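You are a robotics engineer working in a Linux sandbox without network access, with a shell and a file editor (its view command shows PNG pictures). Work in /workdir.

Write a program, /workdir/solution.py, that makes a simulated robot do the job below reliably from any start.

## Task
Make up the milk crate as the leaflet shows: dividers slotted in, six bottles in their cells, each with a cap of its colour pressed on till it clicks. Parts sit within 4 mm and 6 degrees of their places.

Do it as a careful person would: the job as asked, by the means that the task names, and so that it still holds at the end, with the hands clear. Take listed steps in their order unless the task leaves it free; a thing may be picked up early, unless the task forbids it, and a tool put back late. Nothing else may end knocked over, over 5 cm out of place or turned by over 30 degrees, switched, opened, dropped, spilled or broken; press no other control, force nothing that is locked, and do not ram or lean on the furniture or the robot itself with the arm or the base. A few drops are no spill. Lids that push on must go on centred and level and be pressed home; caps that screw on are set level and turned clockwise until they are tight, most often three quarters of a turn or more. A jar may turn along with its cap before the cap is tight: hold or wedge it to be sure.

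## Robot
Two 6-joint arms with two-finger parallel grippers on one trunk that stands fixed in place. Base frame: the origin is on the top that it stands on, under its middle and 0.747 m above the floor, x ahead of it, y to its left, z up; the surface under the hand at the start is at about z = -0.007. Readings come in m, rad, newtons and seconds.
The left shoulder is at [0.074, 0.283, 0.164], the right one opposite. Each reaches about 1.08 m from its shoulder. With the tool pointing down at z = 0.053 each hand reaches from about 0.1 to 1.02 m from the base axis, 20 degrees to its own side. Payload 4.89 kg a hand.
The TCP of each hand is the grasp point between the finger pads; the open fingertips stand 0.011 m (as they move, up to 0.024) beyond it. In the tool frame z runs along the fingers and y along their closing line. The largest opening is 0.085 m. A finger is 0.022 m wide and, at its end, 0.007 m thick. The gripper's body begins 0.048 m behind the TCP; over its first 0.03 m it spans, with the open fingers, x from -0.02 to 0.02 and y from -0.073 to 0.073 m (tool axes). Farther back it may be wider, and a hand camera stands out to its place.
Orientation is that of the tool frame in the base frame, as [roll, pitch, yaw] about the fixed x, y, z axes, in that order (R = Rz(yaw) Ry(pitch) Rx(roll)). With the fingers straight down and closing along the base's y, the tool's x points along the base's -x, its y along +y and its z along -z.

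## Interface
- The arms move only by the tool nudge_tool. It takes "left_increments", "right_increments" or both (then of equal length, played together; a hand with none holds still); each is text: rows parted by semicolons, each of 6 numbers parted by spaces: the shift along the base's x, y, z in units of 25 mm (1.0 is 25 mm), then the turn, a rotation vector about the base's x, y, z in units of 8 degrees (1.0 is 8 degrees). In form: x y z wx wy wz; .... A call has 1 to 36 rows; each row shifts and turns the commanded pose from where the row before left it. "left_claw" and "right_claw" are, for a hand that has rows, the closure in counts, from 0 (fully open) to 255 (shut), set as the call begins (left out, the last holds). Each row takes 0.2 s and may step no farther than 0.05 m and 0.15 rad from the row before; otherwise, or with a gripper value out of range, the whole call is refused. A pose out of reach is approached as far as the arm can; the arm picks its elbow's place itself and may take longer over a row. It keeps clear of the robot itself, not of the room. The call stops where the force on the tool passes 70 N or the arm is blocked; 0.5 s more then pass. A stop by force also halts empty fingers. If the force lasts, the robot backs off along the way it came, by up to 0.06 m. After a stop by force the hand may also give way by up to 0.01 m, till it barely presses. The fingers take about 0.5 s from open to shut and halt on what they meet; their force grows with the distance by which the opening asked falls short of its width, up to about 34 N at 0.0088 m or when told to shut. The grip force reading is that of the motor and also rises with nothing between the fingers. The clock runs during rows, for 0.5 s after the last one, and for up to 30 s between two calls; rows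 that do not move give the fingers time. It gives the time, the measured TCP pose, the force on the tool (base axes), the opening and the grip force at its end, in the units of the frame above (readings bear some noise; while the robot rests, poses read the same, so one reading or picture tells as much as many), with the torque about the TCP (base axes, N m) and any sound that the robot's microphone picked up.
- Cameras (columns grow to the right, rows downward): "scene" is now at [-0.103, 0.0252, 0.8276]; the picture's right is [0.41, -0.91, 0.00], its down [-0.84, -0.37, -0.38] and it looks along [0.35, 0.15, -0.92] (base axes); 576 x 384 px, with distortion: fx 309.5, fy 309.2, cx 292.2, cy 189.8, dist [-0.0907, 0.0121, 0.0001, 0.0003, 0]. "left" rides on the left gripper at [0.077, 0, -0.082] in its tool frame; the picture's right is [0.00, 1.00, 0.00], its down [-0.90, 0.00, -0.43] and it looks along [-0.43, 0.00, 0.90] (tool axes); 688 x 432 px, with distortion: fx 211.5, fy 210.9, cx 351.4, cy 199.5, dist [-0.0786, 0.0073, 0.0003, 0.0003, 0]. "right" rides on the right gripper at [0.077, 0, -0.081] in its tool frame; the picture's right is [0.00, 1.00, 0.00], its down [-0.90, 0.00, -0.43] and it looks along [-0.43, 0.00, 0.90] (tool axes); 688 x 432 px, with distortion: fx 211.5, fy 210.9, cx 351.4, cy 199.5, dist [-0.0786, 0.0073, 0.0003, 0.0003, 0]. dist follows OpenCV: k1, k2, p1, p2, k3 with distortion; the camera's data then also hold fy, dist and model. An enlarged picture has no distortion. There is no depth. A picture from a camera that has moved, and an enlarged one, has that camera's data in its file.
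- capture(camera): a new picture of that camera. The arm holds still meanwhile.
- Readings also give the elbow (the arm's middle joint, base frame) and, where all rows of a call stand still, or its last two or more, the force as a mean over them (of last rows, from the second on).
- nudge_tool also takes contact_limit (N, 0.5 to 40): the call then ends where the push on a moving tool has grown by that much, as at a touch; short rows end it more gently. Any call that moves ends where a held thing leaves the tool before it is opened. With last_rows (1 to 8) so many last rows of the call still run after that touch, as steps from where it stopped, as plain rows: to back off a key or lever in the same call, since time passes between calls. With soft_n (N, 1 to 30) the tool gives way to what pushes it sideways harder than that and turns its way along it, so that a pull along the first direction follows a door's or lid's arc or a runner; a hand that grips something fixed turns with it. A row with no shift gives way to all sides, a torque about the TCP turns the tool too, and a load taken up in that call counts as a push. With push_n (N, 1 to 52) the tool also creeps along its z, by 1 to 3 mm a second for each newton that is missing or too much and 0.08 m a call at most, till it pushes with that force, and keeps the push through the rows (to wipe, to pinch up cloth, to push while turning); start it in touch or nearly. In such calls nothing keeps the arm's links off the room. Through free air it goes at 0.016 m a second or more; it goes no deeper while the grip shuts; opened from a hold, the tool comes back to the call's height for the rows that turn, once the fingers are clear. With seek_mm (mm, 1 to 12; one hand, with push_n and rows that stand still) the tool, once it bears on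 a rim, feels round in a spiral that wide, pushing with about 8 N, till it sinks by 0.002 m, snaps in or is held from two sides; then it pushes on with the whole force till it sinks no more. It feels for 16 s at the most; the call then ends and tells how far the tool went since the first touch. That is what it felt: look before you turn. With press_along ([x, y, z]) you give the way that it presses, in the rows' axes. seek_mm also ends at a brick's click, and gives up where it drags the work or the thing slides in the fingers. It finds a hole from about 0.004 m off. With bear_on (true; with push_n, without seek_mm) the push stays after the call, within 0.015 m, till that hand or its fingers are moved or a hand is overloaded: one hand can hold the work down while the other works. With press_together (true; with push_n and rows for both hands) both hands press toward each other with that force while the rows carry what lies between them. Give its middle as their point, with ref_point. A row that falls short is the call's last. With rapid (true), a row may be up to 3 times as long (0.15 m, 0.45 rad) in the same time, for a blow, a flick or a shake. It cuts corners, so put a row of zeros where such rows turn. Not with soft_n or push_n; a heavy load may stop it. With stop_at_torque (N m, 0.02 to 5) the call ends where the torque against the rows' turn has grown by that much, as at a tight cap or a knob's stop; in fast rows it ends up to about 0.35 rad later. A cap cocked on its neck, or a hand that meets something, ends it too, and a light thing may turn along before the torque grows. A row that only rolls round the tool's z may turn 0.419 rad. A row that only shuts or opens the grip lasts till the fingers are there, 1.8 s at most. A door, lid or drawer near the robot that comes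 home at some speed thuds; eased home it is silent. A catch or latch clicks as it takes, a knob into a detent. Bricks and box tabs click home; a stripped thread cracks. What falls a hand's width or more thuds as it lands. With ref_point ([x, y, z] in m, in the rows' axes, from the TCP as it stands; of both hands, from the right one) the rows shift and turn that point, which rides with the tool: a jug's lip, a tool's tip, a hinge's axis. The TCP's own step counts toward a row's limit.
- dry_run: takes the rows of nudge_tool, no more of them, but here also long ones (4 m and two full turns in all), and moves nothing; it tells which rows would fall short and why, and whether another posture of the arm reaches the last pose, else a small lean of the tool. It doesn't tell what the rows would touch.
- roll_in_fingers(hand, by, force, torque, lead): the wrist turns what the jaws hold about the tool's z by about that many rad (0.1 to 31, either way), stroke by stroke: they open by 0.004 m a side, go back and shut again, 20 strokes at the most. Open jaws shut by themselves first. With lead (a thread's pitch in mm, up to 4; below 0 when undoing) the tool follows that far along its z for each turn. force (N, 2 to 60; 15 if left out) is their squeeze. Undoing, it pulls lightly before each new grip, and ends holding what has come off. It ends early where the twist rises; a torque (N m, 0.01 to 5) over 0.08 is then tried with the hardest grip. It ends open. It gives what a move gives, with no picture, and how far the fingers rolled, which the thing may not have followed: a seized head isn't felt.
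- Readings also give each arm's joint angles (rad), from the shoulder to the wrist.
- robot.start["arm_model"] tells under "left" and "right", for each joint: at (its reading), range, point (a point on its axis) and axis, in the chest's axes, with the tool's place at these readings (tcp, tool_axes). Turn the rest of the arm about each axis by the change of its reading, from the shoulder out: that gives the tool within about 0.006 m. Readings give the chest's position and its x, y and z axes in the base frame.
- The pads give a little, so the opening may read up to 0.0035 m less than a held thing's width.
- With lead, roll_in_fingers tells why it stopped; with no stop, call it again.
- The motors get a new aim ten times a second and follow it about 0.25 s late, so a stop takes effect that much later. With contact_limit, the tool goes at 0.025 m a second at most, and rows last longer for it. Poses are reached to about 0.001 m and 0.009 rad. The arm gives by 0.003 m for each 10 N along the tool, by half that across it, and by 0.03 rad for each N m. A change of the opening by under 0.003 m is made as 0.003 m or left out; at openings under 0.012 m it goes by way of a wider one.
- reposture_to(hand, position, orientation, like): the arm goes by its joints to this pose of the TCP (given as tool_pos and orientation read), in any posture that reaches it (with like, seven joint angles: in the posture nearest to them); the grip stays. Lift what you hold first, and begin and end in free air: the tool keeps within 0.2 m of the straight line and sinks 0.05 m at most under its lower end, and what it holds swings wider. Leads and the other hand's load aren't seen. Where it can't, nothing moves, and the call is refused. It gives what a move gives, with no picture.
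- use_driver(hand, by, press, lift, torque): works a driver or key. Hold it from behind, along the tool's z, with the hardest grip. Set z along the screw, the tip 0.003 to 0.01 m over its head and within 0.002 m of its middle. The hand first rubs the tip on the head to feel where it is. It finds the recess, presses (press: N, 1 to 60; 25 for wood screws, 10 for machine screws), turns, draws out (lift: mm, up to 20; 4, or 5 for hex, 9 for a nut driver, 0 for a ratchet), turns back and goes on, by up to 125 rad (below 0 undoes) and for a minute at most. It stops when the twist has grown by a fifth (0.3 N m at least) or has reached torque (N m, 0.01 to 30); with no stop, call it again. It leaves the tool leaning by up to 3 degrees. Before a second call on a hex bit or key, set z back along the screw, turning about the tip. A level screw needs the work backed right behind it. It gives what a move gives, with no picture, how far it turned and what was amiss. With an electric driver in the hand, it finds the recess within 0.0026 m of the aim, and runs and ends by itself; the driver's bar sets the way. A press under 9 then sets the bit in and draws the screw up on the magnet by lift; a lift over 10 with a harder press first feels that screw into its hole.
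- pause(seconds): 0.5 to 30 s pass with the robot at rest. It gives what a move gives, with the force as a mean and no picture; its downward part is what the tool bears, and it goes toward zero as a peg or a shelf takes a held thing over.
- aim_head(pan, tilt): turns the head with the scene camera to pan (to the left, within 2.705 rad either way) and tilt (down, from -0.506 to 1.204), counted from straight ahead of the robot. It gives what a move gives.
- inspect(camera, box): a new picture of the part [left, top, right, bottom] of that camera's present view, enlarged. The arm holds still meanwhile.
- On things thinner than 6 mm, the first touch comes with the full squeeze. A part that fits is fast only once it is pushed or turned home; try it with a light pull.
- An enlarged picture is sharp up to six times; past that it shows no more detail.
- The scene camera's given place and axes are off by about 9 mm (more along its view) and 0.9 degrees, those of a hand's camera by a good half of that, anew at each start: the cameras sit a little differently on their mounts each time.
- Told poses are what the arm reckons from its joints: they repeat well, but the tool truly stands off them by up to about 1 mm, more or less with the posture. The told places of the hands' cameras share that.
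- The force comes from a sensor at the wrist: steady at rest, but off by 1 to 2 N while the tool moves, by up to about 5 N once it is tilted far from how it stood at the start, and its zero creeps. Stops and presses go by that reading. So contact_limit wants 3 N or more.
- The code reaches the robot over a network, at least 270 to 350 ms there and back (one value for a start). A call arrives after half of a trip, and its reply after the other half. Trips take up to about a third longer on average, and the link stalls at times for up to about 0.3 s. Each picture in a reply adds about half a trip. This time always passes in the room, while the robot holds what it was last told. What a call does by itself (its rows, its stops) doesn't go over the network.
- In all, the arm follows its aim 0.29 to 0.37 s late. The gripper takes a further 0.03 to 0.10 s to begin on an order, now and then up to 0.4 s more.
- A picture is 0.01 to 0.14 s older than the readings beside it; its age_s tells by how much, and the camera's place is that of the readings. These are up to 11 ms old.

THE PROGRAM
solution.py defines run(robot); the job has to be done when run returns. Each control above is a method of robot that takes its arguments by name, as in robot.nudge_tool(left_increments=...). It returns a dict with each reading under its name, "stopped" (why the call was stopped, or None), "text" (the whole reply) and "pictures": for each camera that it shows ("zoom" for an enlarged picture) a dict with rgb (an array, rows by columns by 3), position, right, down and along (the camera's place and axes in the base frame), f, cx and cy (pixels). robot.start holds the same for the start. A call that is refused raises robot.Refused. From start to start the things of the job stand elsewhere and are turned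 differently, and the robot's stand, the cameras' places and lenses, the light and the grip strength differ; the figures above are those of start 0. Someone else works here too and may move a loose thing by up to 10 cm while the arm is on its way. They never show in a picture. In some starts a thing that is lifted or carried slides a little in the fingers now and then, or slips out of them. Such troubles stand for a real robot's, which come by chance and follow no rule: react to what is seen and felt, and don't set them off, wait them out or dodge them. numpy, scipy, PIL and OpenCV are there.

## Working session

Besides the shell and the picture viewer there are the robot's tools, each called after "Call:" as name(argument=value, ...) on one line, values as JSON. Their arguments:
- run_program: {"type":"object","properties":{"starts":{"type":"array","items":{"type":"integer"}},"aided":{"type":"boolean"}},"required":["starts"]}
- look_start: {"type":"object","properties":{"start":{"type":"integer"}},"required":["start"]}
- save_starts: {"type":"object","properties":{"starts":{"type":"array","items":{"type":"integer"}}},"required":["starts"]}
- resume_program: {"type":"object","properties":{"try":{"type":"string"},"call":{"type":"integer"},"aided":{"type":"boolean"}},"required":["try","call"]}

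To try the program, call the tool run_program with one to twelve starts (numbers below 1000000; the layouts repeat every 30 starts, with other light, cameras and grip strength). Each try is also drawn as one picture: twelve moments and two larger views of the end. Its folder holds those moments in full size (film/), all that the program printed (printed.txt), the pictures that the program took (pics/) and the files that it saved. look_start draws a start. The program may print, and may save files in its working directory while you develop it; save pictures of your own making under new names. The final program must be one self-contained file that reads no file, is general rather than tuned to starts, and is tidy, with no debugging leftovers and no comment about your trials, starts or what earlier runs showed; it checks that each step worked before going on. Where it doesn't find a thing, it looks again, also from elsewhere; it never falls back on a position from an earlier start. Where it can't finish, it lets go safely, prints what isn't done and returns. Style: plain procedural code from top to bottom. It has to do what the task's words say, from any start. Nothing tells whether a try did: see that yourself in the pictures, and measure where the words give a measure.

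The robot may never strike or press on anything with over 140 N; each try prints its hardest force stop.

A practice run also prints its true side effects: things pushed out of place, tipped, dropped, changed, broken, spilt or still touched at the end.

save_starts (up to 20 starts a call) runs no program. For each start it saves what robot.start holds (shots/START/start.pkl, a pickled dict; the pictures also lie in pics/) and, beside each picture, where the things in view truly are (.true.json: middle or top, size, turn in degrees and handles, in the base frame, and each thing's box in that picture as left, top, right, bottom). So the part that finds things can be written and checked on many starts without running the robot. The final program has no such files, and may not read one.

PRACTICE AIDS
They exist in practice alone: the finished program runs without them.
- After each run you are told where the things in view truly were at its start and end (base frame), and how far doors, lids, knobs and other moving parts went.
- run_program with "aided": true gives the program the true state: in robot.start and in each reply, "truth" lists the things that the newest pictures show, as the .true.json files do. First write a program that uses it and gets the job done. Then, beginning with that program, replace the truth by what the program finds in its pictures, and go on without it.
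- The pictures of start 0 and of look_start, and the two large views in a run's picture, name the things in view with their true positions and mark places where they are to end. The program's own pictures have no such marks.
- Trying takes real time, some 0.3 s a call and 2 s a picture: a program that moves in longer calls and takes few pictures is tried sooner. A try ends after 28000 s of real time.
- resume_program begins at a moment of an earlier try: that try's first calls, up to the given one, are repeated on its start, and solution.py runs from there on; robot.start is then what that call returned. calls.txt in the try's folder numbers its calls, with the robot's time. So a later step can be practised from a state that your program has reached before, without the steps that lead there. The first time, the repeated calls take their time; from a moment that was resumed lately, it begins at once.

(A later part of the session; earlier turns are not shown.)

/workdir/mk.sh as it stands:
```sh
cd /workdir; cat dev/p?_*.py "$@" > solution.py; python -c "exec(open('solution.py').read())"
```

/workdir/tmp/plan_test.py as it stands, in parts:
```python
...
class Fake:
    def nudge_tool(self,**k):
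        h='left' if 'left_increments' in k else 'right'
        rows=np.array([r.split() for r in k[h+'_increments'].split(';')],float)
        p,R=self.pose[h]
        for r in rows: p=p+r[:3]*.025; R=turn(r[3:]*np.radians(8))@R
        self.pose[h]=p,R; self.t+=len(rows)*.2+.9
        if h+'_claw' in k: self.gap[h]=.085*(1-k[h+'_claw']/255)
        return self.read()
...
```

```bash
cd /workdir && cat dev/w_trace.py dev/f_steps.py dev/f_grip.py dev/f_drop.py tmp/b7.py tmp/bang.sh tmp/pr.sh
```

```text
# ======================= DEV WRAPPER (not part of the solution)
import pickle,time,copy,traceback
np.set_printoptions(precision=4,suppress=True,linewidth=200)
D=SimpleNamespace(log=[],truth=[],job=None,n=0,stack=[],cpu=time.process_time(),seen={},cap=800,fails=0,maxfails=20)
def truth_things(truth):
    T=[]
    for t in truth:
        k=[k for k in ('cap','bottle','crate','long divider','short divider','rack') if k in t['name']]
        if not k: continue
        n=t['name']; col='green' if 'semi' in n or 'green' in n else 'blue' if 'whole' in n or 'blue' in n else 'red' if k[0] in('cap','bottle') else 'wood'
        o=new_thing(k[0],np.array(t['centre'])-t['size'][2]/2*UP,turn(np.radians(t['yaw'])*UP),col); o.tilt=t['tilt']; o.centre=np.array(t['centre']); o.h=t['size'][2]/2; T.append(o)
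    return T
def say(*a): D.fails+=a[0]=='!FAILED'; print('%6.1f #%d'%(D.job.reading['t'] if D.job else 0,D.n),' '*len(D.stack),*a)
def err(t,frame=LEVEL):
    c=[o for o in truth_things(D.truth) if o.kind==t.kind and o.colour==t.colour]
    if not c: return '?'
    o=min(c,key=lambda o:np.linalg.norm(o.centre-in_base(t,o.h*UP))); e=(in_base(t,o.h*UP)-o.centre)@frame*1000
    y=np.degrees((yaw_of(t.axes@o.axes.T)+np.pi/2)%np.pi-np.pi/2)
    return 'err %.1f %.1f %.1f'%tuple(e)+(' yaw %.1f'%y if t.colour=='wood' else '')+(' tilt %d'%o.tilt if o.tilt else '')
class Spy:
    def __init__(s,r): s.r=r; s.start=r.start; s.Refused=r.Refused
    def __getattr__(s,name):
        def call(**k):
            if D.n>D.cap or D.fails>D.maxfails: raise RuntimeError('cap')
            r=getattr(s.r,name)(**k); D.n+=1
            if name=='capture' or name=='inspect' and 0: D.truth=r.get('truth',[])
            if r.get('stopped') and 'as much as was asked' not in r['stopped']: say('!STOP',r['stopped'])
            if 'out of reach' in r['text']: say('!REACH')
            if r.get('heard') and r['heard']!='snap': say('!HEARD',r['heard'])
            return r
        return call
def wrap(name,before=None,after=None):
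    f=globals()[name]
    def g(*a,**k):
        c=before(*a,**k) if before else None
        D.stack.append(name)
        try: r=f(*a,**k)
        finally: D.stack.pop()
        if after: after(r,c,*a,**k)
        return r
    globals()[name]=g
def state(job): return pickle.dumps({k:v for k,v in vars(job).items() if k not in('robot','reading','outlines')}|{'reading':{k:v for k,v in job.reading.items() if k!='pictures'}})
def _v(r,c,job,cam,pic):
    D.job=job; D.log.append(dict(pic,rgb=None,camera=cam,n=D.n,k=sum('camera' in v for v in D.log),stack=list(D.stack),truth=D.truth,state=state(job)))
wrap('new_view',None,_v)
def _score(r,c,*a,**k): D.score=r[0]
wrap('refine',None,_score)
nm=lambda t:'%s %s'%(t.colour,t.kind) if t.colour!='wood' else t.kind
wrap('survey',lambda job:setattr(D,'job',job),lambda r,c,job:say('survey done, table %.4f cpu %.0f'%(job.table,time.process_time()-D.cpu)))
wrap('search',lambda job,*a:say('!SEARCH' if 'survey' not in D.stack or job.calibrated else 'search',[m for e in STOCK for m in missing(job,*e)] if job.things else ''))
wrap('take_stock',lambda job,*a:len(job.things),lambda r,c,job,v,l:say('stock',len(v),r,[m for e in STOCK for m in missing(job,*e)],[(nm(t),middle_of(t).round(3).tolist(),'' if is_upright(t) else 'lying') for t in job.things[c:] if c>1 or not is_upright(t)]))
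wrap('calibrate',None,lambda r,c,job,v,crate,h:say('calibrate' if r else '!calibrate',v[0].camera,len(v),r,err(crate)))
wrap('find_again',lambda job,v,t,l:middle_of(t),lambda r,c,job,v,t,l:r and say('!MOVED',nm(t),c.round(3),middle_of(t).round(3),'' if is_upright(t) else 'lying',err(t)))
wrap('measure',lambda job,v,t:t.position,lambda r,c,job,v,t:say('measure' if r else '!measure',D.stack[-1],nm(t),'%.2f'%D.score,'by %.1f'%(1000*np.linalg.norm(t.position-c)),err(t,tool_pose(job,v[0].camera)[1]) if v[0].camera!='scene' else ''))
wrap('measure_hold',lambda job,v,g:(g.hold.position,g.hold.axes),lambda r,c,job,v,g:say('hold',g.thing.kind,'%.2f'%D.score,'by',((g.hold.position-c[0])*1000).round(1),'%.1f'%np.degrees(turn_between(c[1],g.hold.axes)[1]),err(held_thing(job,g.hand),tool_pose(job,g.hand)[1])))
def _t(job,g,p): D.log.append(dict(n=D.n,state=state(job),stack=['transfer'])); say('---',nm(g.thing),g.hand,'cost %.1f'%g.hold.cost,'!MAKESHIFT %.3f'%g.hold.width if g.hold.makeshift else '',g.thing.position.round(3),'->',p.position.round(3),'' if p.home else 'ASIDE','cpu %.0f'%(time.process_time()-D.cpu))
wrap('transfer',_t)
wrap('feel',None,lambda r,c,job,h,p,s,*a:r and say('touch',D.stack[-1].replace('slot_in','lower')[:5],'%.1f'%(1000*(job.aim[h][0][2]-D.seat[2]) if D.stack[-1] in('lower','slot_in') else r*1000)))
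wrap('lower',lambda job,h,s:setattr(D,'seat',s)); wrap('slot_in',lambda job,h,s:vars(D).update(seat=s,free=None)); wrap('square_up')
wrap('sight')
wrap('find_board',None,lambda r,c,job,v,b,reach:say('!BOARD',r,len(v),middle_of(b).round(3),round(np.degrees(np.arccos(b.axes[2,2]))),err(b)))
wrap('trace_board')
for _n in ('pinch','hand_over','sits_well','take','put','lower','slot_in','press_home','advance'): wrap(_n,None,lambda r,c,job,*a,_n=_n:r or say('!FAILED',_n,[round(finger_gap(job,h),4) for h in HANDS]))
wrap('close_in'); wrap('calibrate_hand'); wrap('let_go',lambda *a:say('!LETGO'))
def _p(r,c,job,h,P,A,gap=None,**k):
    if 'push_n' in k: say('push',k['push_n'],job.heard,'top %.1f'%(1000*(tool_pose(job,h)[0][2]-tip_length(PRESS_GAP)-job.table)))
    elif 'slot_in' in D.stack and len(P)!=3 or 'slot_in' in D.stack and D.free is None:
        b=np.cross(UP,job.reading[h+'_torque'])@A[-1][:,0]-job.reading[h+'_force'][2]*job.held[h].hold.position[0]
        if D.free is None: D.free=b
        elif job.aim[h][0][2]>D.seat[2]+.03: say('tq %.2f'%(b-D.free))
wrap('play',None,_p)
_run=run
def run(robot):
    try: _run(Spy(robot))
    except RuntimeError: say('!CAPPED')
    except Exception: print('!EXC',traceback.format_exc(-2))
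    say('end cpu %.0f'%(time.process_time()-D.cpu))
    pickle.dump(D.log,open('log.pkl','wb'))
    print('\n'*3000)
_sl=steps_left
def steps_left(job): return [s for s in _sl(job) if s[0].kind in BOARDS]
D.cap=250
# fault injection: grip off along the tool's x / z and pitched
_ci=close_in
D.rng=None
def close_in(job,g):
    p=_ci(job,g)
    if D.rng is None: D.rng=np.random.default_rng(int(abs(job.table)*1e7))
    if p is None or not is_upright(g.thing): return p
    A=job.aim[g.hand][1]; B=g.thing.kind in BOARDS
    dx=D.rng.choice([-1,1])*D.rng.uniform(.002,.005 if B else .004); dz=D.rng.uniform(0,.004 if B else .002); dp=D.rng.uniform(-.045,.045)*(g.thing.kind!='bottle')
    say('!INJECT',round(dx*1000,1),round(dz*1000,1),round(np.degrees(dp),1))
    glide(job,g.hand,job.aim[g.hand][0]+dx*A[:,0],A@turn([0,dp,0]))
    return p+dx*A[:,0]+dz*UP
# fault injection: open the fingers once per kind after a random distance carried
_take,_play=take,play
D.rng=None; D.maxfails=14; D.left=None; D.cap=800
def take(job,g):
    if D.rng is None:
        D.rng=np.random.default_rng(int(abs(job.table)*1e7)); D.drops=D.choose(D.rng)
    k=g.thing.kind.split()[-1]; D.drops[k]=D.drops.get(k,-1)-1
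    D.left=D.rng.uniform(.07,.32) if D.drops[k]==-1 else None
    return _take(job,g)
def play(job,h,P,A,gap=None,**k):
    if D.left is not None and job.held[h] and not k:
        way=np.cumsum(np.linalg.norm(np.diff(np.r_[[job.aim[h][0]],P],axis=0),axis=1))
        if way[-1]>D.left:
            n=np.sum(way<D.left)+1; D.left=None; w=job.held[h].hold.width
            _play(job,h,P[:n],A[:n]); say('!DROP',job.held[h].thing.kind,held_thing(job,h).position.round(3))
            set_fingers(job,h,w+.008); set_fingers(job,h,w-.014); return False
        D.left-=way[-1]
    return _play(job,h,P,A,gap,**k)
D.choose=lambda rng:dict(divider=rng.integers(3),bottle=rng.integers(6),cap=rng.integers(6))
import glob,re,sys
from collections import Counter
tot=Counter()
for f in sorted(sum([glob.glob('runs/%s*/printed.txt'%r) for r in sys.argv[2:]],[])):
    for blk in open(f).read().split('--- ')[1:]:
        kind=' '.join(blk.split()[:2])
        if sys.argv[1] not in kind or 'ASIDE' in blk: continue
        T=re.findall(r'touch lower (\S+)|tq (\S+)',blk); T=[a or '('+b+')' for a,b in T]
        if T: tot[kind]+=1
        if len(T)>1: print(f[5:17],kind,blk.split()[2],' '.join(T)[:130])
print(tot)
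# usage: sh tmp/bang.sh RUN : troubles of each start
for d in runs/$1_start*; do echo == $d; grep '!\|Not done\|made up\|ASIDE' $d/printed.txt | grep -v 'left the tool\|LETGO\|HEARD\|FAILED put' | sed 's/  */ /g' | cut -c1-${2:-110} | head -${3:-14}; done
# usage: sh tmp/pr.sh TRY [from] [n]
grep -v '^$' runs/$1*/printed.txt | sed 's/  */ /g' | cut -c1-${4:-150} | tail -n +${2:-1} | head -${3:-60}
```

```bash
cd /workdir && sh mk.sh dev/w_trace.py dev/f_steps.py dev/f_grip.py && wc -l solution.py
```

```text
1733 solution.py
```

Call:
run_program(starts=[240,241,243,245,246,248,251,254,256,260], aided=true)

```text
start 240: the program ran to its end; ended at 295 s after 153 calls; force stops 0; side effects: none; picture: runs/037_start240/film.png
truly, at the start (base frame, m): milk crate middle [0.395, 0.071, 0.027], turned -86.0 degrees; long divider middle [0.49, -0.156, 0.039], turned -92.0 degrees; short divider middle [0.4, -0.153, 0.039], turned -92.0 degrees; short divider middle [0.445, -0.154, 0.039], turned -92.0 degrees; whole milk bottle middle [0.401, 0.381, 0.067], turned -32.0 degrees; whole milk bottle middle [0.234, -0.042, 0.067], turned -14.0 degrees; semi-skimmed milk bottle middle [0.411, 0.273, 0.067], turned -160.0 degrees; semi-skimmed milk bottle middle [0.166, 0.487, 0.067], turned 68.0 degrees; skimmed milk bottle middle [0.355, 0.501, 0.067], turned 163.0 degrees; blue bottle cap middle [0.174, 0.195, 0.001], turned -27.0 degrees; blue bottle cap middle [0.256, 0.158, 0.001], turned -173.0 degrees; green bottle cap middle [0.436, -0.279, 0.001], turned -30.0 degrees; green bottle cap middle [0.135, -0.122, 0.001], turned 75.0 degrees; red bottle cap middle [0.232, -0.181, 0.001], turned -94.0 degrees; red bottle cap middle [0.319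, -0.243, 0.001], turned 157.0 degrees; divider rack middle [0.445, -0.154, 0.006], turned -92.0 degrees
truly, at the end (base frame, m): milk crate middle [0.396, 0.071, 0.027], turned -87.0 degrees; long divider middle [0.396, 0.071, 0.039], turned -87.0 degrees; short divider middle [0.395, 0.103, 0.039], turned 3.0 degrees; short divider middle [0.397, 0.039, 0.039], turned 3.0 degrees; whole milk bottle middle [0.401, 0.381, 0.067], turned -32.0 degrees; whole milk bottle middle [0.234, -0.042, 0.067], turned -14.0 degrees; semi-skimmed milk bottle middle [0.411, 0.273, 0.067], turned -160.0 degrees; semi-skimmed milk bottle middle [0.166, 0.487, 0.067], turned 68.0 degrees; skimmed milk bottle middle [0.355, 0.501, 0.067], turned 163.0 degrees; skimmed milk bottle middle [0.228, 0.405, 0.067], turned 131.0 degrees; blue bottle cap middle [0.174, 0.195, 0.001], turned -27.0 degrees; blue bottle cap middle [0.256, 0.158, 0.001], turned -173.0 degrees; green bottle cap middle [0.436, -0.279, 0.001], turned -30.0 degrees; green bottle cap middle [0.135, -0.122, 0.001], turned 75.0 degrees; red bottle cap middle [0.232, -0.181, 0.001], turned -94.0 degrees; red bottle cap middle [0.319, -0.243, 0.001], turned 157.0 degrees

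start 241: the program ran to its end; ended at 329 s after 162 calls; force stops 0; side effects: none; picture: runs/037_start241/film.png
truly, at the start (base frame, m): milk crate middle [0.299, -0.011, 0.026], turned -72.0 degrees; long divider middle [0.448, -0.216, 0.038], turned -77.0 degrees; short divider middle [0.36, -0.235, 0.038], turned -77.0 degrees; short divider middle [0.404, -0.225, 0.038], turned -77.0 degrees; whole milk bottle middle [0.034, 0.152, 0.066], turned -130.0 degrees; whole milk bottle middle [0.151, -0.031, 0.066], turned 167.0 degrees; semi-skimmed milk bottle middle [0.191, 0.222, 0.021], turned 59.0 degrees; semi-skimmed milk bottle middle [0.409, 0.237, 0.066], turned -78.0 degrees; skimmed milk bottle middle [0.327, 0.247, 0.021], turned -54.0 degrees; skimmed milk bottle middle [0.433, 0.32, 0.066], turned 14.0 degrees; blue bottle cap middle [0.442, 0.072, 0.0], turned 18.0 degrees; blue bottle cap middle [0.163, 0.158, 0.0], turned 41.0 degrees; green bottle cap middle [0.457, -0.028, 0.0], turned 18.0 degrees; green bottle cap middle [0.207, -0.24, 0.0], turned 111.0 degrees; red bottle cap middle [0.338, -0.354, 0.0], turned -3.0 degrees; red bottle cap middle [0.179, -0.141, 0.0], turned 54.0 degrees
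truly, at the end (base frame, m): milk crate middle [0.301, -0.01, 0.026], turned -73.0 degrees; long divider middle [0.301, -0.009, 0.038], turned 108.0 degrees; short divider middle [0.291, 0.021, 0.038], turned 17.0 degrees; short divider middle [0.31, -0.04, 0.038], turned 16.0 degrees; whole milk bottle middle [0.034, 0.152, 0.066], turned -130.0 degrees; whole milk bottle middle [0.151, -0.031, 0.066], turned 167.0 degrees; semi-skimmed milk bottle middle [0.191, 0.222, 0.021], turned 59.0 degrees; semi-skimmed milk bottle middle [0.409, 0.237, 0.066], turned -78.0 degrees; skimmed milk bottle middle [0.327, 0.247, 0.021], turned -54.0 degrees; skimmed milk bottle middle [0.433, 0.32, 0.066], turned 14.0 degrees; blue bottle cap middle [0.442, 0.072, 0.0], turned 18.0 degrees; blue bottle cap middle [0.163, 0.158, 0.0], turned 41.0 degrees; green bottle cap middle [0.457, -0.028, 0.0], turned 18.0 degrees; green bottle cap middle [0.207, -0.24, 0.0], turned 111.0 degrees; red bottle cap middle [0.338, -0.354, 0.0], turned -3.0 degrees; red bottle cap middle [0.179, -0.141, 0.0], turned 54.0 degrees

start 243: the program ran to its end; ended at 316 s after 162 calls; force stops 0; side effects: none; picture: runs/037_start243/film.png
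truly, at the start (base frame, m): milk crate middle [0.248, 0.038, 0.03], turned 93.0 degrees; long divider middle [0.436, -0.188, 0.042], turned -75.0 degrees; short divider middle [0.349, -0.211, 0.042], turned -75.0 degrees; short divider middle [0.393, -0.2, 0.042], turned -75.0 degrees; whole milk bottle middle [0.267, 0.367, 0.07], turned 8.0 degrees; whole milk bottle middle [0.409, 0.091, 0.07], turned -154.0 degrees; semi-skimmed milk bottle middle [0.064, 0.15, 0.07], turned 166.0 degrees; semi-skimmed milk bottle middle [0.428, 0.401, 0.07], turned 113.0 degrees; skimmed milk bottle middle [0.282, 0.242, 0.07], turned -44.0 degrees; skimmed milk bottle middle [0.378, 0.279, 0.07], turned -129.0 degrees; blue bottle cap middle [0.27, -0.227, 0.004], turned -40.0 degrees; blue bottle cap middle [0.309, -0.417, 0.004], turned -159.0 degrees; green bottle cap middle [0.167, -0.236, 0.004], turned 2.0 degrees; green bottle cap middle [0.316, -0.338, 0.004], turned 85.0 degrees; red bottle cap middle [0.457, -0.055, 0.004], turned -174.0 degrees; red bottle cap middle [0.163, -0.139, 0.004], turned 97.0 degrees
truly, at the end (base frame, m): milk crate middle [0.245, 0.038, 0.03], turned 93.0 degrees; long divider middle [0.245, 0.037, 0.042], turned -87.0 degrees; short divider middle [0.243, 0.069, 0.042], turned -177.0 degrees; short divider middle [0.246, 0.006, 0.042], turned 3.0 degrees; whole milk bottle middle [0.267, 0.367, 0.07], turned 8.0 degrees; whole milk bottle middle [0.409, 0.091, 0.07], turned -154.0 degrees; semi-skimmed milk bottle middle [0.064, 0.15, 0.07], turned 166.0 degrees; semi-skimmed milk bottle middle [0.428, 0.401, 0.07], turned 113.0 degrees; skimmed milk bottle middle [0.282, 0.242, 0.07], turned -44.0 degrees; skimmed milk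 bottle middle [0.378, 0.279, 0.07], turned -129.0 degrees; blue bottle cap middle [0.27, -0.227, 0.004], turned -40.0 degrees; blue bottle cap middle [0.309, -0.417, 0.004], turned -159.0 degrees; green bottle cap middle [0.167, -0.236, 0.004], turned 2.0 degrees; green bottle cap middle [0.316, -0.338, 0.004], turned 85.0 degrees; red bottle cap middle [0.457, -0.055, 0.004], turned -174.0 degrees; red bottle cap middle [0.163, -0.139, 0.004], turned 97.0 degrees

start 245: the program ran to its end; ended at 280 s after 147 calls; force stops 0; side effects: none; picture: runs/037_start245/film.png
truly, at the start (base frame, m): milk crate middle [0.325, -0.039, 0.031], turned -83.0 degrees; long divider middle [0.525, -0.21, 0.043], turned -80.0 degrees; short divider middle [0.436, -0.226, 0.043], turned -80.0 degrees; short divider middle [0.481, -0.218, 0.043], turned -80.0 degrees; whole milk bottle middle [0.238, 0.164, 0.071], turned 153.0 degrees; whole milk bottle middle [0.125, 0.145, 0.071], turned -66.0 degrees; semi-skimmed milk bottle middle [0.235, 0.371, 0.071], turned -133.0 degrees; semi-skimmed milk bottle middle [0.431, 0.147, 0.071], turned 112.0 degrees; skimmed milk bottle middle [0.148, 0.016, 0.071], turned 37.0 degrees; skimmed milk bottle middle [0.174, 0.252, 0.071], turned -98.0 degrees; blue bottle cap middle [0.312, -0.288, 0.005], turned -86.0 degrees; blue bottle cap middle [0.293, -0.222, 0.005], turned -178.0 degrees; green bottle cap middle [0.356, -0.197, 0.005], turned -67.0 degrees; green bottle cap middle [0.463, -0.38, 0.005], turned 92.0 degrees; red bottle cap middle [0.142, -0.082, 0.005], turned -43.0 degrees; red bottle cap middle [0.102, -0.257, 0.005], turned -110.0 degrees
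truly, at the end (base frame, m): milk crate middle [0.322, -0.039, 0.031], turned -83.0 degrees; long divider middle [0.322, -0.04, 0.043], turned -83.0 degrees; short divider middle [0.318, -0.008, 0.043], turned 6.0 degrees; short divider middle [0.326, -0.071, 0.043], turned 7.0 degrees; whole milk bottle middle [0.238, 0.164, 0.071], turned 153.0 degrees; whole milk bottle middle [0.125, 0.145, 0.071], turned -66.0 degrees; semi-skimmed milk bottle middle [0.235, 0.371, 0.071], turned -133.0 degrees; semi-skimmed milk bottle middle [0.431, 0.147, 0.071], turned 112.0 degrees; skimmed milk bottle middle [0.148, 0.016, 0.071], turned 37.0 degrees; skimmed milk bottle middle [0.174, 0.252, 0.071], turned -98.0 degrees; blue bottle cap middle [0.312, -0.288, 0.005], turned -86.0 degrees; blue bottle cap middle [0.293, -0.222, 0.005], turned -178.0 degrees; green bottle cap middle [0.356, -0.197, 0.005], turned -67.0 degrees; green bottle cap middle [0.463, -0.38, 0.005], turned 92.0 degrees; red bottle cap middle [0.142, -0.082, 0.005], turned -43.0 degrees; red bottle cap middle [0.102, -0.257, 0.005], turned -110.0 degrees

start 246: the program ran to its end; ended at 288 s after 147 calls; force stops 0; side effects: none; picture: runs/037_start246/film.png
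truly, at the start (base frame, m): milk crate middle [0.239, -0.082, 0.033], turned -23.0 degrees; long divider middle [0.482, -0.294, 0.045], turned -79.0 degrees; short divider middle [0.394, -0.312, 0.045], turned -79.0 degrees; short divider middle [0.438, -0.303, 0.045], turned -79.0 degrees; whole milk bottle middle [0.234, 0.312, 0.028], turned 114.0 degrees; whole milk bottle middle [0.414, 0.041, 0.073], turned 42.0 degrees; semi-skimmed milk bottle middle [0.324, 0.209, 0.073], turned -117.0 degrees; semi-skimmed milk bottle middle [0.445, 0.237, 0.073], turned -93.0 degrees; skimmed milk bottle middle [0.118, 0.077, 0.073], turned -75.0 degrees; skimmed milk bottle middle [0.244, 0.088, 0.073], turned -137.0 degrees; blue bottle cap middle [0.304, -0.285, 0.007], turned 50.0 degrees; blue bottle cap middle [0.219, -0.269, 0.007], turned 89.0 degrees; green bottle cap middle [0.148, -0.277, 0.007], turned 17.0 degrees; green bottle cap middle [0.424, -0.121, 0.007], turned 43.0 degrees; red bottle cap middle [0.32, -0.389, 0.007], turned 80.0 degrees; leaflet middle [0.606, -0.066, 0.133], turned -81.0 degrees
truly, at the end (base frame, m): milk crate middle [0.241, -0.078, 0.033], turned -24.0 degrees; long divider middle [0.242, -0.078, 0.045], turned -24.0 degrees; short divider middle [0.213, -0.065, 0.045], turned -114.0 degrees; short divider middle [0.271, -0.09, 0.045], turned -115.0 degrees; whole milk bottle middle [0.234, 0.312, 0.028], turned 114.0 degrees; whole milk bottle middle [0.414, 0.041, 0.073], turned 42.0 degrees; semi-skimmed milk bottle middle [0.324, 0.209, 0.073], turned -117.0 degrees; semi-skimmed milk bottle middle [0.445, 0.237, 0.073], turned -93.0 degrees; skimmed milk bottle middle [0.118, 0.077, 0.073], turned -75.0 degrees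; skimmed milk bottle middle [0.244, 0.088, 0.073], turned -137.0 degrees; blue bottle cap middle [0.304, -0.285, 0.007], turned 50.0 degrees; blue bottle cap middle [0.219, -0.269, 0.007], turned 89.0 degrees; green bottle cap middle [0.148, -0.277, 0.007], turned 17.0 degrees; green bottle cap middle [0.424, -0.121, 0.007], turned 43.0 degrees; red bottle cap middle [0.178, -0.459, 0.007], turned -176.0 degrees; red bottle cap middle [0.32, -0.389, 0.007], turned 80.0 degrees

start 248: the program ran to its end; ended at 282 s after 144 calls; force stops 0; side effects: none; picture: runs/037_start248/film.png
truly, at the start (base frame, m): milk crate middle [0.327, -0.049, 0.026], turned -66.0 degrees; long divider middle [0.506, -0.232, 0.038], turned -69.0 degrees; short divider middle [0.422, -0.264, 0.038], turned -69.0 degrees; short divider middle [0.464, -0.248, 0.038], turned -69.0 degrees; whole milk bottle middle [0.218, 0.305, 0.066], turned -7.0 degrees; whole milk bottle middle [0.141, -0.099, 0.066], turned 53.0 degrees; semi-skimmed milk bottle middle [0.379, 0.161, 0.066], turned -13.0 degrees; semi-skimmed milk bottle middle [0.243, 0.14, 0.066], turned 169.0 degrees; skimmed milk bottle middle [0.154, 0.309, 0.066], turned -86.0 degrees; skimmed milk bottle middle [0.043, 0.14, 0.066], turned -108.0 degrees; blue bottle cap middle [0.636, -0.299, 0.0], turned 171.0 degrees; blue bottle cap middle [0.283, -0.285, 0.0], turned -1.0 degrees; green bottle cap middle [0.398, -0.398, 0.0], turned -173.0 degrees; green bottle cap middle [0.334, -0.447, 0.0], turned 122.0 degrees; red bottle cap middle [0.479, -0.015, 0.0], turned -119.0 degrees; red bottle cap middle [0.195, -0.315, 0.0], turned 83.0 degrees
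truly, at the end (base frame, m): milk crate middle [0.327, -0.049, 0.026], turned -65.0 degrees; long divider middle [0.327, -0.049, 0.038], turned -65.0 degrees; short divider middle [0.313, -0.02, 0.038], turned 24.0 degrees; short divider middle [0.341, -0.078, 0.038], turned 24.0 degrees; whole milk bottle middle [0.218, 0.305, 0.066], turned -7.0 degrees; whole milk bottle middle [0.141, -0.099, 0.066], turned 53.0 degrees; semi-skimmed milk bottle middle [0.379, 0.161, 0.066], turned -13.0 degrees; semi-skimmed milk bottle middle [0.243, 0.14, 0.066], turned 169.0 degrees; skimmed milk bottle middle [0.154, 0.309, 0.066], turned -86.0 degrees; skimmed milk bottle middle [0.043, 0.14, 0.066], turned -108.0 degrees; blue bottle cap middle [0.636, -0.299, 0.0], turned 171.0 degrees; blue bottle cap middle [0.283, -0.285, 0.0], turned -1.0 degrees; green bottle cap middle [0.398, -0.398, 0.0], turned -173.0 degrees; green bottle cap middle [0.334, -0.447, 0.0], turned 122.0 degrees; red bottle cap middle [0.479, -0.015, 0.0], turned -119.0 degrees; red bottle cap middle [0.195, -0.315, 0.0], turned 83.0 degrees

start 251: the program ran to its end; ended at 388 s after 190 calls; force stops 0; side effects: none; picture: runs/037_start251/film.png
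truly, at the start (base frame, m): milk crate middle [0.319, -0.023, 0.032], turned -69.0 degrees; long divider middle [0.434, -0.265, 0.044], turned -104.0 degrees; short divider middle [0.347, -0.243, 0.044], turned -104.0 degrees; short divider middle [0.391, -0.254, 0.044], turned -104.0 degrees; whole milk bottle middle [0.421, 0.173, 0.072], turned -110.0 degrees; whole milk bottle middle [0.438, 0.285, 0.072], turned 174.0 degrees; semi-skimmed milk bottle middle [0.248, 0.189, 0.072], turned -54.0 degrees; semi-skimmed milk bottle middle [0.215, 0.315, 0.072], turned -27.0 degrees; skimmed milk bottle middle [0.1, 0.035, 0.072], turned 111.0 degrees; skimmed milk bottle middle [0.051, 0.119, 0.072], turned 64.0 degrees; blue bottle cap middle [0.167, -0.063, 0.006], turned 36.0 degrees; blue bottle cap middle [0.471, -0.098, 0.006], turned -115.0 degrees; green bottle cap middle [0.229, -0.196, 0.006], turned 132.0 degrees; green bottle cap middle [0.268, -0.298, 0.006], turned 115.0 degrees; red bottle cap middle [0.303, -0.442, 0.006], turned 57.0 degrees; red bottle cap middle [0.459, 0.012, 0.006], turned 80.0 degrees
truly, at the end (base frame, m): milk crate middle [0.319, -0.024, 0.032], turned -69.0 degrees; long divider middle [0.319, -0.024, 0.044], turned 111.0 degrees; short divider middle [0.307, 0.005, 0.044], turned 20.0 degrees; short divider middle [0.331, -0.054, 0.044], turned -160.0 degrees; whole milk bottle middle [0.421, 0.173, 0.072], turned -110.0 degrees; whole milk bottle middle [0.438, 0.285, 0.072], turned 174.0 degrees; semi-skimmed milk bottle middle [0.248, 0.189, 0.072], turned -54.0 degrees; semi-skimmed milk bottle middle [0.215, 0.315, 0.072], turned -27.0 degrees; skimmed milk bottle middle [0.1, 0.035, 0.072], turned 111.0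 degrees; skimmed milk bottle middle [0.051, 0.119, 0.072], turned 64.0 degrees; blue bottle cap middle [0.167, -0.063, 0.006], turned 36.0 degrees; blue bottle cap middle [0.471, -0.098, 0.006], turned -115.0 degrees; green bottle cap middle [0.229, -0.196, 0.006], turned 132.0 degrees; green bottle cap middle [0.268, -0.298, 0.006], turned 115.0 degrees; red bottle cap middle [0.303, -0.442, 0.006], turned 57.0 degrees; red bottle cap middle [0.459, 0.012, 0.006], turned 80.0 degrees

start 254: the program ran to its end; ended at 287 s after 147 calls; force stops 0; side effects: none; picture: runs/037_start254/film.png
truly, at the start (base frame, m): milk crate middle [0.327, 0.053, 0.026], turned -100.0 degrees; long divider middle [0.411, -0.205, 0.038], turned -119.0 degrees; short divider middle [0.332, -0.162, 0.038], turned -119.0 degrees; short divider middle [0.372, -0.184, 0.038], turned -119.0 degrees; whole milk bottle middle [0.156, 0.276, 0.066], turned 129.0 degrees; whole milk bottle middle [0.579, 0.308, 0.066], turned 112.0 degrees; semi-skimmed milk bottle middle [0.243, 0.354, 0.066], turned 10.0 degrees; semi-skimmed milk bottle middle [0.439, 0.499, 0.066], turned -43.0 degrees; skimmed milk bottle middle [0.304, 0.494, 0.066], turned 138.0 degrees; skimmed milk bottle middle [0.417, 0.273, 0.066], turned 127.0 degrees; blue bottle cap middle [0.418, -0.349, 0.0], turned -43.0 degrees; blue bottle cap middle [0.437, -0.011, 0.0], turned -157.0 degrees; green bottle cap middle [0.162, -0.22, 0.0], turned 63.0 degrees; green bottle cap middle [0.163, -0.301, 0.0], turned 2.0 degrees; red bottle cap middle [0.18, 0.1, 0.0], turned -48.0 degrees; red bottle cap middle [0.235, -0.088, 0.0], turned -174.0 degrees
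truly, at the end (base frame, m): milk crate middle [0.33, 0.053, 0.026], turned -100.0 degrees; long divider middle [0.33, 0.052, 0.038], turned -99.0 degrees; short divider middle [0.325, 0.021, 0.038], turned -10.0 degrees; short divider middle [0.336, 0.084, 0.038], turned -9.0 degrees; whole milk bottle middle [0.156, 0.276, 0.066], turned 129.0 degrees; whole milk bottle middle [0.579, 0.308, 0.066], turned 112.0 degrees; semi-skimmed milk bottle middle [0.243, 0.354, 0.066], turned 10.0 degrees; semi-skimmed milk bottle middle [0.439, 0.499, 0.066], turned -43.0 degrees; skimmed milk bottle middle [0.304, 0.494, 0.066], turned 138.0 degrees; skimmed milk bottle middle [0.417, 0.273, 0.066], turned 127.0 degrees; blue bottle cap middle [0.418, -0.349, 0.0], turned -43.0 degrees; blue bottle cap middle [0.437, -0.011, 0.0], turned -157.0 degrees; green bottle cap middle [0.162, -0.22, 0.0], turned 63.0 degrees; green bottle cap middle [0.163, -0.301, 0.0], turned 2.0 degrees; red bottle cap middle [0.18, 0.1, 0.0], turned -48.0 degrees; red bottle cap middle [0.235, -0.088, 0.0], turned -174.0 degrees

start 256: the program ran to its end; ended at 331 s after 165 calls; force stops 0; side effects: none; picture: runs/037_start256/film.png
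truly, at the start (base frame, m): milk crate middle [0.324, -0.145, 0.029], turned -173.0 degrees; long divider middle [0.431, -0.332, 0.041], turned -83.0 degrees; short divider middle [0.342, -0.343, 0.041], turned -83.0 degrees; short divider middle [0.386, -0.337, 0.041], turned -83.0 degrees; whole milk bottle middle [0.35, 0.005, 0.069], turned -69.0 degrees; whole milk bottle middle [0.218, 0.337, 0.069], turned 87.0 degrees; semi-skimmed milk bottle middle [0.248, 0.149, 0.069], turned -92.0 degrees; semi-skimmed milk bottle middle [0.354, 0.164, 0.069], turned 161.0 degrees; skimmed milk bottle middle [0.032, 0.154, 0.069], turned 101.0 degrees; skimmed milk bottle middle [0.224, 0.045, 0.069], turned 84.0 degrees; blue bottle cap middle [0.085, -0.089, 0.003], turned 51.0 degrees; blue bottle cap middle [0.223, -0.295, 0.003], turned -13.0 degrees; green bottle cap middle [0.371, -0.471, 0.003], turned 30.0 degrees; green bottle cap middle [0.075, -0.305, 0.003], turned 63.0 degrees; red bottle cap middle [0.269, -0.399, 0.003], turned -6.0 degrees; red bottle cap middle [0.086, -0.195, 0.003], turned 13.0 degrees
truly, at the end (base frame, m): milk crate middle [0.324, -0.144, 0.029], turned -173.0 degrees; long divider middle [0.324, -0.144, 0.041], turned -173.0 degrees; short divider middle [0.292, -0.147, 0.041], turned -82.0 degrees; short divider middle [0.355, -0.139, 0.041], turned -83.0 degrees; whole milk bottle middle [0.35, 0.005, 0.069], turned -69.0 degrees; whole milk bottle middle [0.218, 0.337, 0.069], turned 87.0 degrees; semi-skimmed milk bottle middle [0.248, 0.149, 0.069], turned -92.0 degrees; semi-skimmed milk bottle middle [0.354, 0.164, 0.069], turned 161.0 degrees; skimmed milk bottle middle [0.032, 0.154, 0.069], turned 101.0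 degrees; skimmed milk bottle middle [0.224, 0.045, 0.069], turned 84.0 degrees; blue bottle cap middle [0.085, -0.089, 0.003], turned 51.0 degrees; blue bottle cap middle [0.223, -0.295, 0.003], turned -13.0 degrees; green bottle cap middle [0.371, -0.471, 0.003], turned 30.0 degrees; green bottle cap middle [0.075, -0.305, 0.003], turned 63.0 degrees; red bottle cap middle [0.269, -0.399, 0.003], turned -6.0 degrees; red bottle cap middle [0.086, -0.195, 0.003], turned 13.0 degrees

start 260: the program ran to its end; ended at 298 s after 153 calls; force stops 0; side effects: none; picture: runs/037_start260/film.png
truly, at the start (base frame, m): milk crate middle [0.297, 0.033, 0.026], turned -2.0 degrees; long divider middle [0.395, -0.235, 0.038], turned -91.0 degrees; short divider middle [0.305, -0.234, 0.038], turned -91.0 degrees; short divider middle [0.35, -0.235, 0.038], turned -91.0 degrees; whole milk bottle middle [0.239, 0.226, 0.066], turned -30.0 degrees; whole milk bottle middle [0.265, 0.325, 0.066], turned 95.0 degrees; semi-skimmed milk bottle middle [0.142, 0.197, 0.066], turned -48.0 degrees; semi-skimmed milk bottle middle [0.392, 0.392, 0.066], turned -106.0 degrees; skimmed milk bottle middle [0.53, 0.257, 0.066], turned 41.0 degrees; skimmed milk bottle middle [0.432, 0.168, 0.066], turned -127.0 degrees; blue bottle cap middle [0.215, -0.083, 0.0], turned 54.0 degrees; blue bottle cap middle [0.212, -0.195, 0.0], turned -81.0 degrees; green bottle cap middle [0.503, -0.403, 0.0], turned 175.0 degrees; green bottle cap middle [0.402, -0.402, 0.0], turned 144.0 degrees; red bottle cap middle [0.447, -0.062, 0.0], turned 151.0 degrees; red bottle cap middle [0.333, -0.101, 0.0], turned 38.0 degrees
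truly, at the end (base frame, m): milk crate middle [0.297, 0.033, 0.026], turned -1.0 degrees; long divider middle [0.297, 0.033, 0.038], turned -1.0 degrees; short divider middle [0.266, 0.033, 0.038], turned -91.0 degrees; short divider middle [0.329, 0.033, 0.038], turned -91.0 degrees; whole milk bottle middle [0.239, 0.226, 0.066], turned -30.0 degrees; whole milk bottle middle [0.265, 0.325, 0.066], turned 95.0 degrees; semi-skimmed milk bottle middle [0.142, 0.197, 0.066], turned -48.0 degrees; semi-skimmed milk bottle middle [0.392, 0.392, 0.066], turned -106.0 degrees; skimmed milk bottle middle [0.53, 0.257, 0.066], turned 41.0 degrees; skimmed milk bottle middle [0.432, 0.168, 0.066], turned -127.0 degrees; blue bottle cap middle [0.215, -0.083, 0.0], turned 54.0 degrees; blue bottle cap middle [0.212, -0.195, 0.0], turned -81.0 degrees; green bottle cap middle [0.503, -0.403, 0.0], turned 175.0 degrees; green bottle cap middle [0.402, -0.402, 0.0], turned 144.0 degrees; red bottle cap middle [0.447, -0.062, 0.0], turned 151.0 degrees; red bottle cap middle [0.333, -0.101, 0.0], turned 38.0 degrees
```

```bash
cd /workdir; python tmp/b7.py divider 037; sh tmp/bang.sh 037 110 14 | grep -v INJECT
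```

```text
037_start240 long divider right (0.10) (-0.12) 58.1 (-0.22) (-0.10) 57.9 (-0.15) (0.05) 0.1
037_start240 short divider right (0.06) (-0.05) 58.2 (-0.07) (0.04) 0.2
037_start240 short divider right (0.01) (0.03) 57.7 (0.15) (-0.05) 57.3 (0.13) (0.05) -0.1
037_start241 long divider right (0.07) (-0.11) 57.0 (-0.13) (-0.04) 56.8 (-0.14) (0.12) (-0.00) (-0.19) 56.5 (-0.24) (0.02) 0.5
037_start241 short divider right (-0.02) (0.01) 57.8 (-0.09) (-0.05) 0.3
037_start241 short divider right (0.00) (0.01) 0.4
037_start243 long divider right (-0.01) (0.02) 57.4 (0.28) (0.19) 57.5 (0.25) (0.05) -0.1
037_start243 short divider right (-0.02) (-0.09) 57.9 (-0.22) (-0.01) 0.1
037_start243 short divider right (-0.03) (-0.09) (0.01) (0.12) 57.8 (0.13) (0.05) 0.1
037_start245 long divider right (0.01) (-0.13) 57.5 (-0.20) (-0.00) 0.1
037_start245 short divider right (0.10) (-0.02) 58.0 (-0.21) (0.05) -0.1
037_start245 short divider right (-0.02) (-0.07) 58.0 (-0.14) (0.06) 0.1
037_start246 long divider right (0.02) (-0.01) 57.7 (-0.20) (-0.08) 56.9 (-0.25) (-0.01) 0.0
037_start246 short divider right (0.06) (-0.00) 57.8 (-0.13) (0.04) 0.0
037_start246 short divider right (-0.03) (-0.02) 0.2
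037_start248 long divider right (-0.05) (0.09) 57.7 (-0.14) (-0.01) 56.8 (-0.15) (-0.01) -0.0
037_start248 short divider right (0.01) (-0.04) -0.1
037_start248 short divider right (0.02) (-0.00) -0.2
037_start251 long divider right (0.06) (0.21) 55.5 (0.27) (-0.00) (0.04) 0.2
037_start251 short divider right (0.12) (0.30) 58.2 (0.30) (0.09) (-0.03) (-0.10) (0.08) (0.02) 0.1
037_start251 short divider right (0.08) (0.13) (-0.01) (-0.03) 0.4
037_start254 long divider right (-0.03) (-0.07) 58.6 (-0.15) (-0.03) 0.9
037_start254 short divider right (0.01) (0.04) 57.5 (0.11) (-0.02) 0.1
037_start254 short divider right (0.01) (0.06) 57.6 (0.05) (-0.06) 0.1
037_start256 long divider right (-0.01) (-0.00) 57.0 (0.06) (0.03) 56.8 (0.21) (-0.09) (0.03) (0.03) 56.3 (0.30) (0.10) 56.1 (0.23) (0.03) 0.4
037_start256 short divider right (-0.02) (-0.01) -0.1
037_start256 short divider right (-0.03) (0.03) -0.0
037_start260 long divider right (-0.05) (0.17) 57.5 (0.21) (0.17) 57.5 (0.22) (0.13) 57.6 (0.17) (-0.02) -0.1
037_start260 short divider right (0.01) (-0.07) 58.4 (-0.14) (-0.06) 0.2
037_start260 short divider right (-0.01) (-0.08) 57.0 (0.02) (0.01) -0.1
Counter({'short divider': 20, 'long divider': 10})
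== runs/037_start240
The crate is made up.
== runs/037_start241
 173.6 #81 !FAILED slot_in [0.0851, 0.0039]
The crate is made up.
== runs/037_start243
 269.7 #139 !FAILED slot_in [0.0851, 0.004]
The crate is made up.
== runs/037_start245
The crate is made up.
== runs/037_start246
The crate is made up.
== runs/037_start248
The crate is made up.
== runs/037_start251
 155.7 #76 !FAILED slot_in [0.0852, 0.0041]
 240.1 #118 !FAILED slot_in [0.0852, 0.0041]
 267.2 #130 !FAILED slot_in [0.0852, 0.0041]
 346.7 #170 !FAILED slot_in [0.0852, 0.0041]
The crate is made up.
== runs/037_start254
The crate is made up.
== runs/037_start256
 180.2 #84 !FAILED slot_in [0.0853, 0.0041]
The crate is made up.
== runs/037_start260
The crate is made up.
```

```bash
cd /workdir && sed -n 160,178p runs/037_start251/calls.txt | cut -c1-200; sh tmp/pr.sh 037_start251 40 60; cat tmp/resume.py dev/x12.py
```

```text
160 325.9 s nudge_tool
161 326.2 s capture
162 326.9 s inspect
163 329.3 s nudge_tool
164 331.1 s nudge_tool
165 334.5 s nudge_tool
166 337.2 s nudge_tool
167 338.4 s nudge_tool
168 340.3 s nudge_tool
169 342.8 s nudge_tool
170 346.7 s nudge_tool
171 348.5 s nudge_tool
172 354.4 s nudge_tool
173 354.8 s capture
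174 355.4 s inspect
175 356.9 s nudge_tool
176 358.8 s nudge_tool
177 361.8 s nudge_tool
178 364.3 s nudge_tool
 263.4 #129 tq -0.03
 267.2 #130 tq -0.10
 267.2 #130 !FAILED slot_in [0.0852, 0.0041]
 270.5 #134 measure sight crate 0.72 by 0.2 err -0.5 0.9 -0.2 yaw -0.2
 280.5 #138 touch squar 13.1
 286.1 #141 tq 0.08
 289.9 #142 tq 0.02
 294.4 #143 touch lower 0.1
 301.4 #149 measure sits_well crate 0.89 by 1.9 err -0.5 0.8 -0.2 yaw -0.7
 301.4 #149 measure sits_well short divider 0.79 by 0.6 err -1.4 1.0 -0.2 yaw -0.3
 301.4 #149 --- short divider right cost 0.0 [ 0.346 -0.243 0.007] -> [-0.032 0. 0.008] cpu 39
 307.1 #151 measure close_in rack 0.37 by 0.9 ?
 309.5 #153 measure close_in rack 0.43 by 0.3 ?
 311.5 #154 !INJECT -2.7 3.9 1.5
 325.9 #162 measure sight crate 0.70 by 1.3 err 1.3 0.3 -0.2 yaw -0.7
 334.5 #165 touch squar 0.9
 337.2 #166 touch squar 14.2
 342.8 #169 tq 0.08
 346.7 #170 tq 0.13
 346.7 #170 !FAILED slot_in [0.0852, 0.0041]
 354.4 #174 measure sight crate 0.71 by 0.6 err -1.1 0.2 -0.2 yaw -0.6
 364.3 #178 touch squar 14.9
 369.9 #181 tq -0.01
 373.7 #182 tq -0.03
 378.2 #183 touch lower 0.4
 384.8 #189 measure sits_well crate 0.88 by 0.2 err -1.0 0.4 -0.2 yaw -0.6
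 384.8 #189 measure sits_well short divider 0.77 by 0.6 err 0.2 0.3 -0.2 yaw -0.1
The crate is made up.
 387.8 #190 end cpu 40
# usage: python tmp/resume.py try call [try call ...] -> writes tmp/state.py holding the last logged state at or before each call
import sys,pickle,base64,zlib
sys.path.insert(0,'/workdir/tmp')
from dv import callmap
S=[]
for t,c in zip(sys.argv[1::2],map(int,sys.argv[2::2])):
    d='/workdir/runs/'+t; v=[v for v in pickle.load(open(d+'/log.pkl','rb')) if v['n']<=c][-1]
    S.append((c,v['n']!=c,v['state'])); print(t,'state of call',v['n'],v['stack'],'resume at',callmap(d)[c])
open('/workdir/tmp/state.py','w').write('''
import base64,zlib
def resumed(robot):
    S=[(c,late,pickle.loads(s)) for c,late,s in pickle.loads(zlib.decompress(base64.b64decode(%r)))]
    c,late,s=min(S,key=lambda s:abs(s[2]['reading']['t']-robot.start['t'])/100+sum(np.abs(np.subtract(s[2]['reading'][h+'_tool_pos'],robot.start[h+'_tool_pos'])).sum() for h in HANDS if h+'_tool_pos' in robot.start))
    job=SimpleNamespace(**s,outlines=outlines(),robot=robot)
    job.reading=robot.start if 'left_tool_pos' in robot.start else job.reading; D.job=job; D.n=c; note_rack(job)
    vars(job).setdefault('snags',{h:[] for h in HANDS})
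    if late: job.aim={h:tool_pose(job,h) for h in HANDS}
    return job
'''%base64.b64encode(zlib.compress(pickle.dumps(S))))
# resume: go on with the job from the restored state
def _run(robot):
    job=resumed(robot); D.cap=D.n+D.more
    globals()['survey']=lambda job:None
    globals()['SimpleNamespace0']=SimpleNamespace
    make_up(job)
    for h in HANDS: rise(job,h,.3)
    print('made up' if not steps_left(job) else 'Not done')
D.more=110; D.maxfails=3
```

```bash
cd /workdir && cp solution.py /tmp/sol_prev.py && cat > solution.py <<'EOF'
import numpy as np
def run(robot):
    def show(tag,r): print(tag,round(r['t'],1),np.round(r['right_force'],2),np.round(r['right_torque'],3))
    z="0 0 0 0 0 0"
    for k in range(3): show('pause',robot.pause(seconds=0.5))
    for k in range(5):
        s=1 if k%2==0 else -1
        show('move',robot.nudge_tool(right_increments="; ".join([f"0 0 {s*0.16} 0 0 0"]*6),contact_limit=4))
        show(' pause',robot.pause(seconds=0.5))
        show(' pause',robot.pause(seconds=0.5))
    for k in range(4):
        s=-1 if k%2==0 else 1
        r=robot.nudge_tool(right_increments="; ".join([f"0 0 {s*0.024} 0 0 0"]*13),contact_limit=4)
        show('slow',r)
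        r=robot.pause(seconds=0.5)
        show(' pause',r)
    print(r['text'])
EOF
```

```text
(no output)
```

Call:
resume_program(try="037_start251", call=168)

```text
start 251: the program ran to its end; ended at 390 s after 26 calls; force stops 0; side effects: dairy short0 is still touched; picture: runs/038_start251/film.png
truly, at the start (base frame, m): milk crate middle [0.319, -0.023, 0.032], turned -69.0 degrees; long divider middle [0.434, -0.265, 0.044], turned -104.0 degrees; short divider middle [0.347, -0.243, 0.044], turned -104.0 degrees; short divider middle [0.391, -0.254, 0.044], turned -104.0 degrees; whole milk bottle middle [0.421, 0.173, 0.072], turned -110.0 degrees; whole milk bottle middle [0.438, 0.285, 0.072], turned 174.0 degrees; semi-skimmed milk bottle middle [0.248, 0.189, 0.072], turned -54.0 degrees; semi-skimmed milk bottle middle [0.215, 0.315, 0.072], turned -27.0 degrees; skimmed milk bottle middle [0.1, 0.035, 0.072], turned 111.0 degrees; skimmed milk bottle middle [0.051, 0.119, 0.072], turned 64.0 degrees; blue bottle cap middle [0.167, -0.063, 0.006], turned 36.0 degrees; blue bottle cap middle [0.471, -0.098, 0.006], turned -115.0 degrees; green bottle cap middle [0.229, -0.196, 0.006], turned 132.0 degrees; green bottle cap middle [0.268, -0.298, 0.006], turned 115.0 degrees; red bottle cap middle [0.303, -0.442, 0.006], turned 57.0 degrees; red bottle cap middle [0.459, 0.012, 0.006], turned 80.0 degrees
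truly, at the end (base frame, m): milk crate middle [0.319, -0.024, 0.032], turned -69.0 degrees; long divider middle [0.319, -0.024, 0.044], turned 111.0 degrees; short divider middle [0.306, 0.005, 0.157], turned -160.0 degrees; short divider middle [0.331, -0.054, 0.044], turned -160.0 degrees; whole milk bottle middle [0.421, 0.173, 0.072], turned -110.0 degrees; whole milk bottle middle [0.438, 0.285, 0.072], turned 174.0 degrees; semi-skimmed milk bottle middle [0.248, 0.189, 0.072], turned -54.0 degrees; semi-skimmed milk bottle middle [0.215, 0.315, 0.072], turned -27.0 degrees; skimmed milk bottle middle [0.1, 0.035, 0.072], turned 111.0 degrees; skimmed milk bottle middle [0.051, 0.119, 0.072], turned 64.0 degrees; blue bottle cap middle [0.167, -0.063, 0.006], turned 36.0 degrees; blue bottle cap middle [0.471, -0.098, 0.006], turned -115.0 degrees; green bottle cap middle [0.229, -0.196, 0.006], turned 132.0 degrees; green bottle cap middle [0.268, -0.298, 0.006], turned 115.0 degrees; red bottle cap middle [0.303, -0.442, 0.006], turned 57.0 degrees; red bottle cap middle [0.459, 0.012, 0.006], turned 80.0 degrees
pause 341.7 [-1.2  0.2 -0.4] [-0.02 -0.18 -0.02]
pause 343.2 [-1.3  0.8 -0.7] [-0.09 -0.2  -0.01]
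pause 344.5 [-1.   1.  -0.2] [-0.13 -0.16 -0.01]
move 346.9 [ 0.2  0.1 -0.2] [ 0.    0.   -0.02]
 pause 348.2 [ 0.2 -0.2 -0.5] [ 0.03  0.01 -0.02]
 pause 349.6 [-0.4  0.2 -0.1] [-0.02 -0.07 -0.03]
move 351.8 [-0.5 -0.3  0.8] [ 0.05 -0.09  0.  ]
 pause 353.2 [-0.7  0.2  0.9] [-0.02 -0.12 -0.01]
 pause 354.5 [-0.7  0.2  0.7] [-0.01 -0.13 -0.01]
move 356.8 [-0.4  0.2 -0.8] [-0.02 -0.07 -0.01]
 pause 358.2 [-0.4  0.5 -0.9] [-0.06 -0.1  -0.01]
 pause 359.6 [-0.3 -0.1 -0.8] [ 0.   -0.06 -0.02]
move 361.8 [-1.  -0.2  0.7] [ 0.02 -0.16 -0.02]
 pause 363.2 [-1.4  0.4  0.8] [-0.07 -0.22 -0.02]
 pause 364.6 [-0.9  0.1  0.8] [-0.01 -0.15 -0.02]
move 366.8 [-0.2 -1.   0.2] [ 0.17 -0.04 -0.03]
 pause 368.2 [-0.3 -1.2  0.1] [ 0.18 -0.06 -0.02]
 pause 369.6 [-0.2 -1.1  0.1] [ 0.18 -0.05 -0.02]
slow 373.4 [-0.2 -0.2  0.3] [ 0.05 -0.06 -0.02]
 pause 374.8 [-0.1  0.  -0.1] [ 0.03 -0.05 -0.01]
slow 378.4 [-0.9  0.   0.1] [ 0.02 -0.15 -0.03]
 pause 379.8 [-1.1 -0.5 -0.3] [ 0.08 -0.18 -0.02]
slow 383.4 [0.  0.1 0.2] [ 0.01 -0.01  0.01]
 pause 384.8 [0.2 0.1 0.4] [0.   0.01 0.02]
slow 388.4 [-0.2  0.5 -0.4] [-0.05 -0.05 -0.02]
 pause 389.8 [-0.6  0.3 -0.5] [-0.02 -0.1   0.  ]
t: 389.8
left_tool_pos: [0.3754, 0.3555, 0.4099]
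left_orientation: [3.14, -0.002, 1.869]
left_force: [0.3, -0.2, 0.0]
left_mean force: [0.25, -0.01, -0.25]
left_torque: [0.02, 0.05, -0.01]
left_finger_gap: 0.0852
left_gripper_force: 0.0
left_joint angles: [-0.225, -0.45, 0.0, 1.751, 1.302, 1.573, -1.497]
left_elbow: [-0.1192, 0.3719, 0.5469]
right_tool_pos: [0.3274, 0.013, 0.1849]
right_orientation: [3.141, 0.004, -2.787]
right_force: [-0.6, 0.3, -0.5]
right_mean force: [-0.55, 0.48, -0.48]
right_torque: [-0.02, -0.1, 0.0]
right_finger_gap: 0.0041
right_gripper_force: 40.9
right_joint angles: [0.752, 0.079, 0.0, 1.916, 1.997, 1.571, 0.398]
right_elbow: [0.0791, -0.3921, 0.588]
chest position: [0.0002, 0.0, 0.1641]
chest axes: [[1.0, 0.0, 0.0], [0.0, 1.0, 0.0], [0.0, 0.0, 1.0]]
head pan, tilt: [-0.002, 1.201]
```

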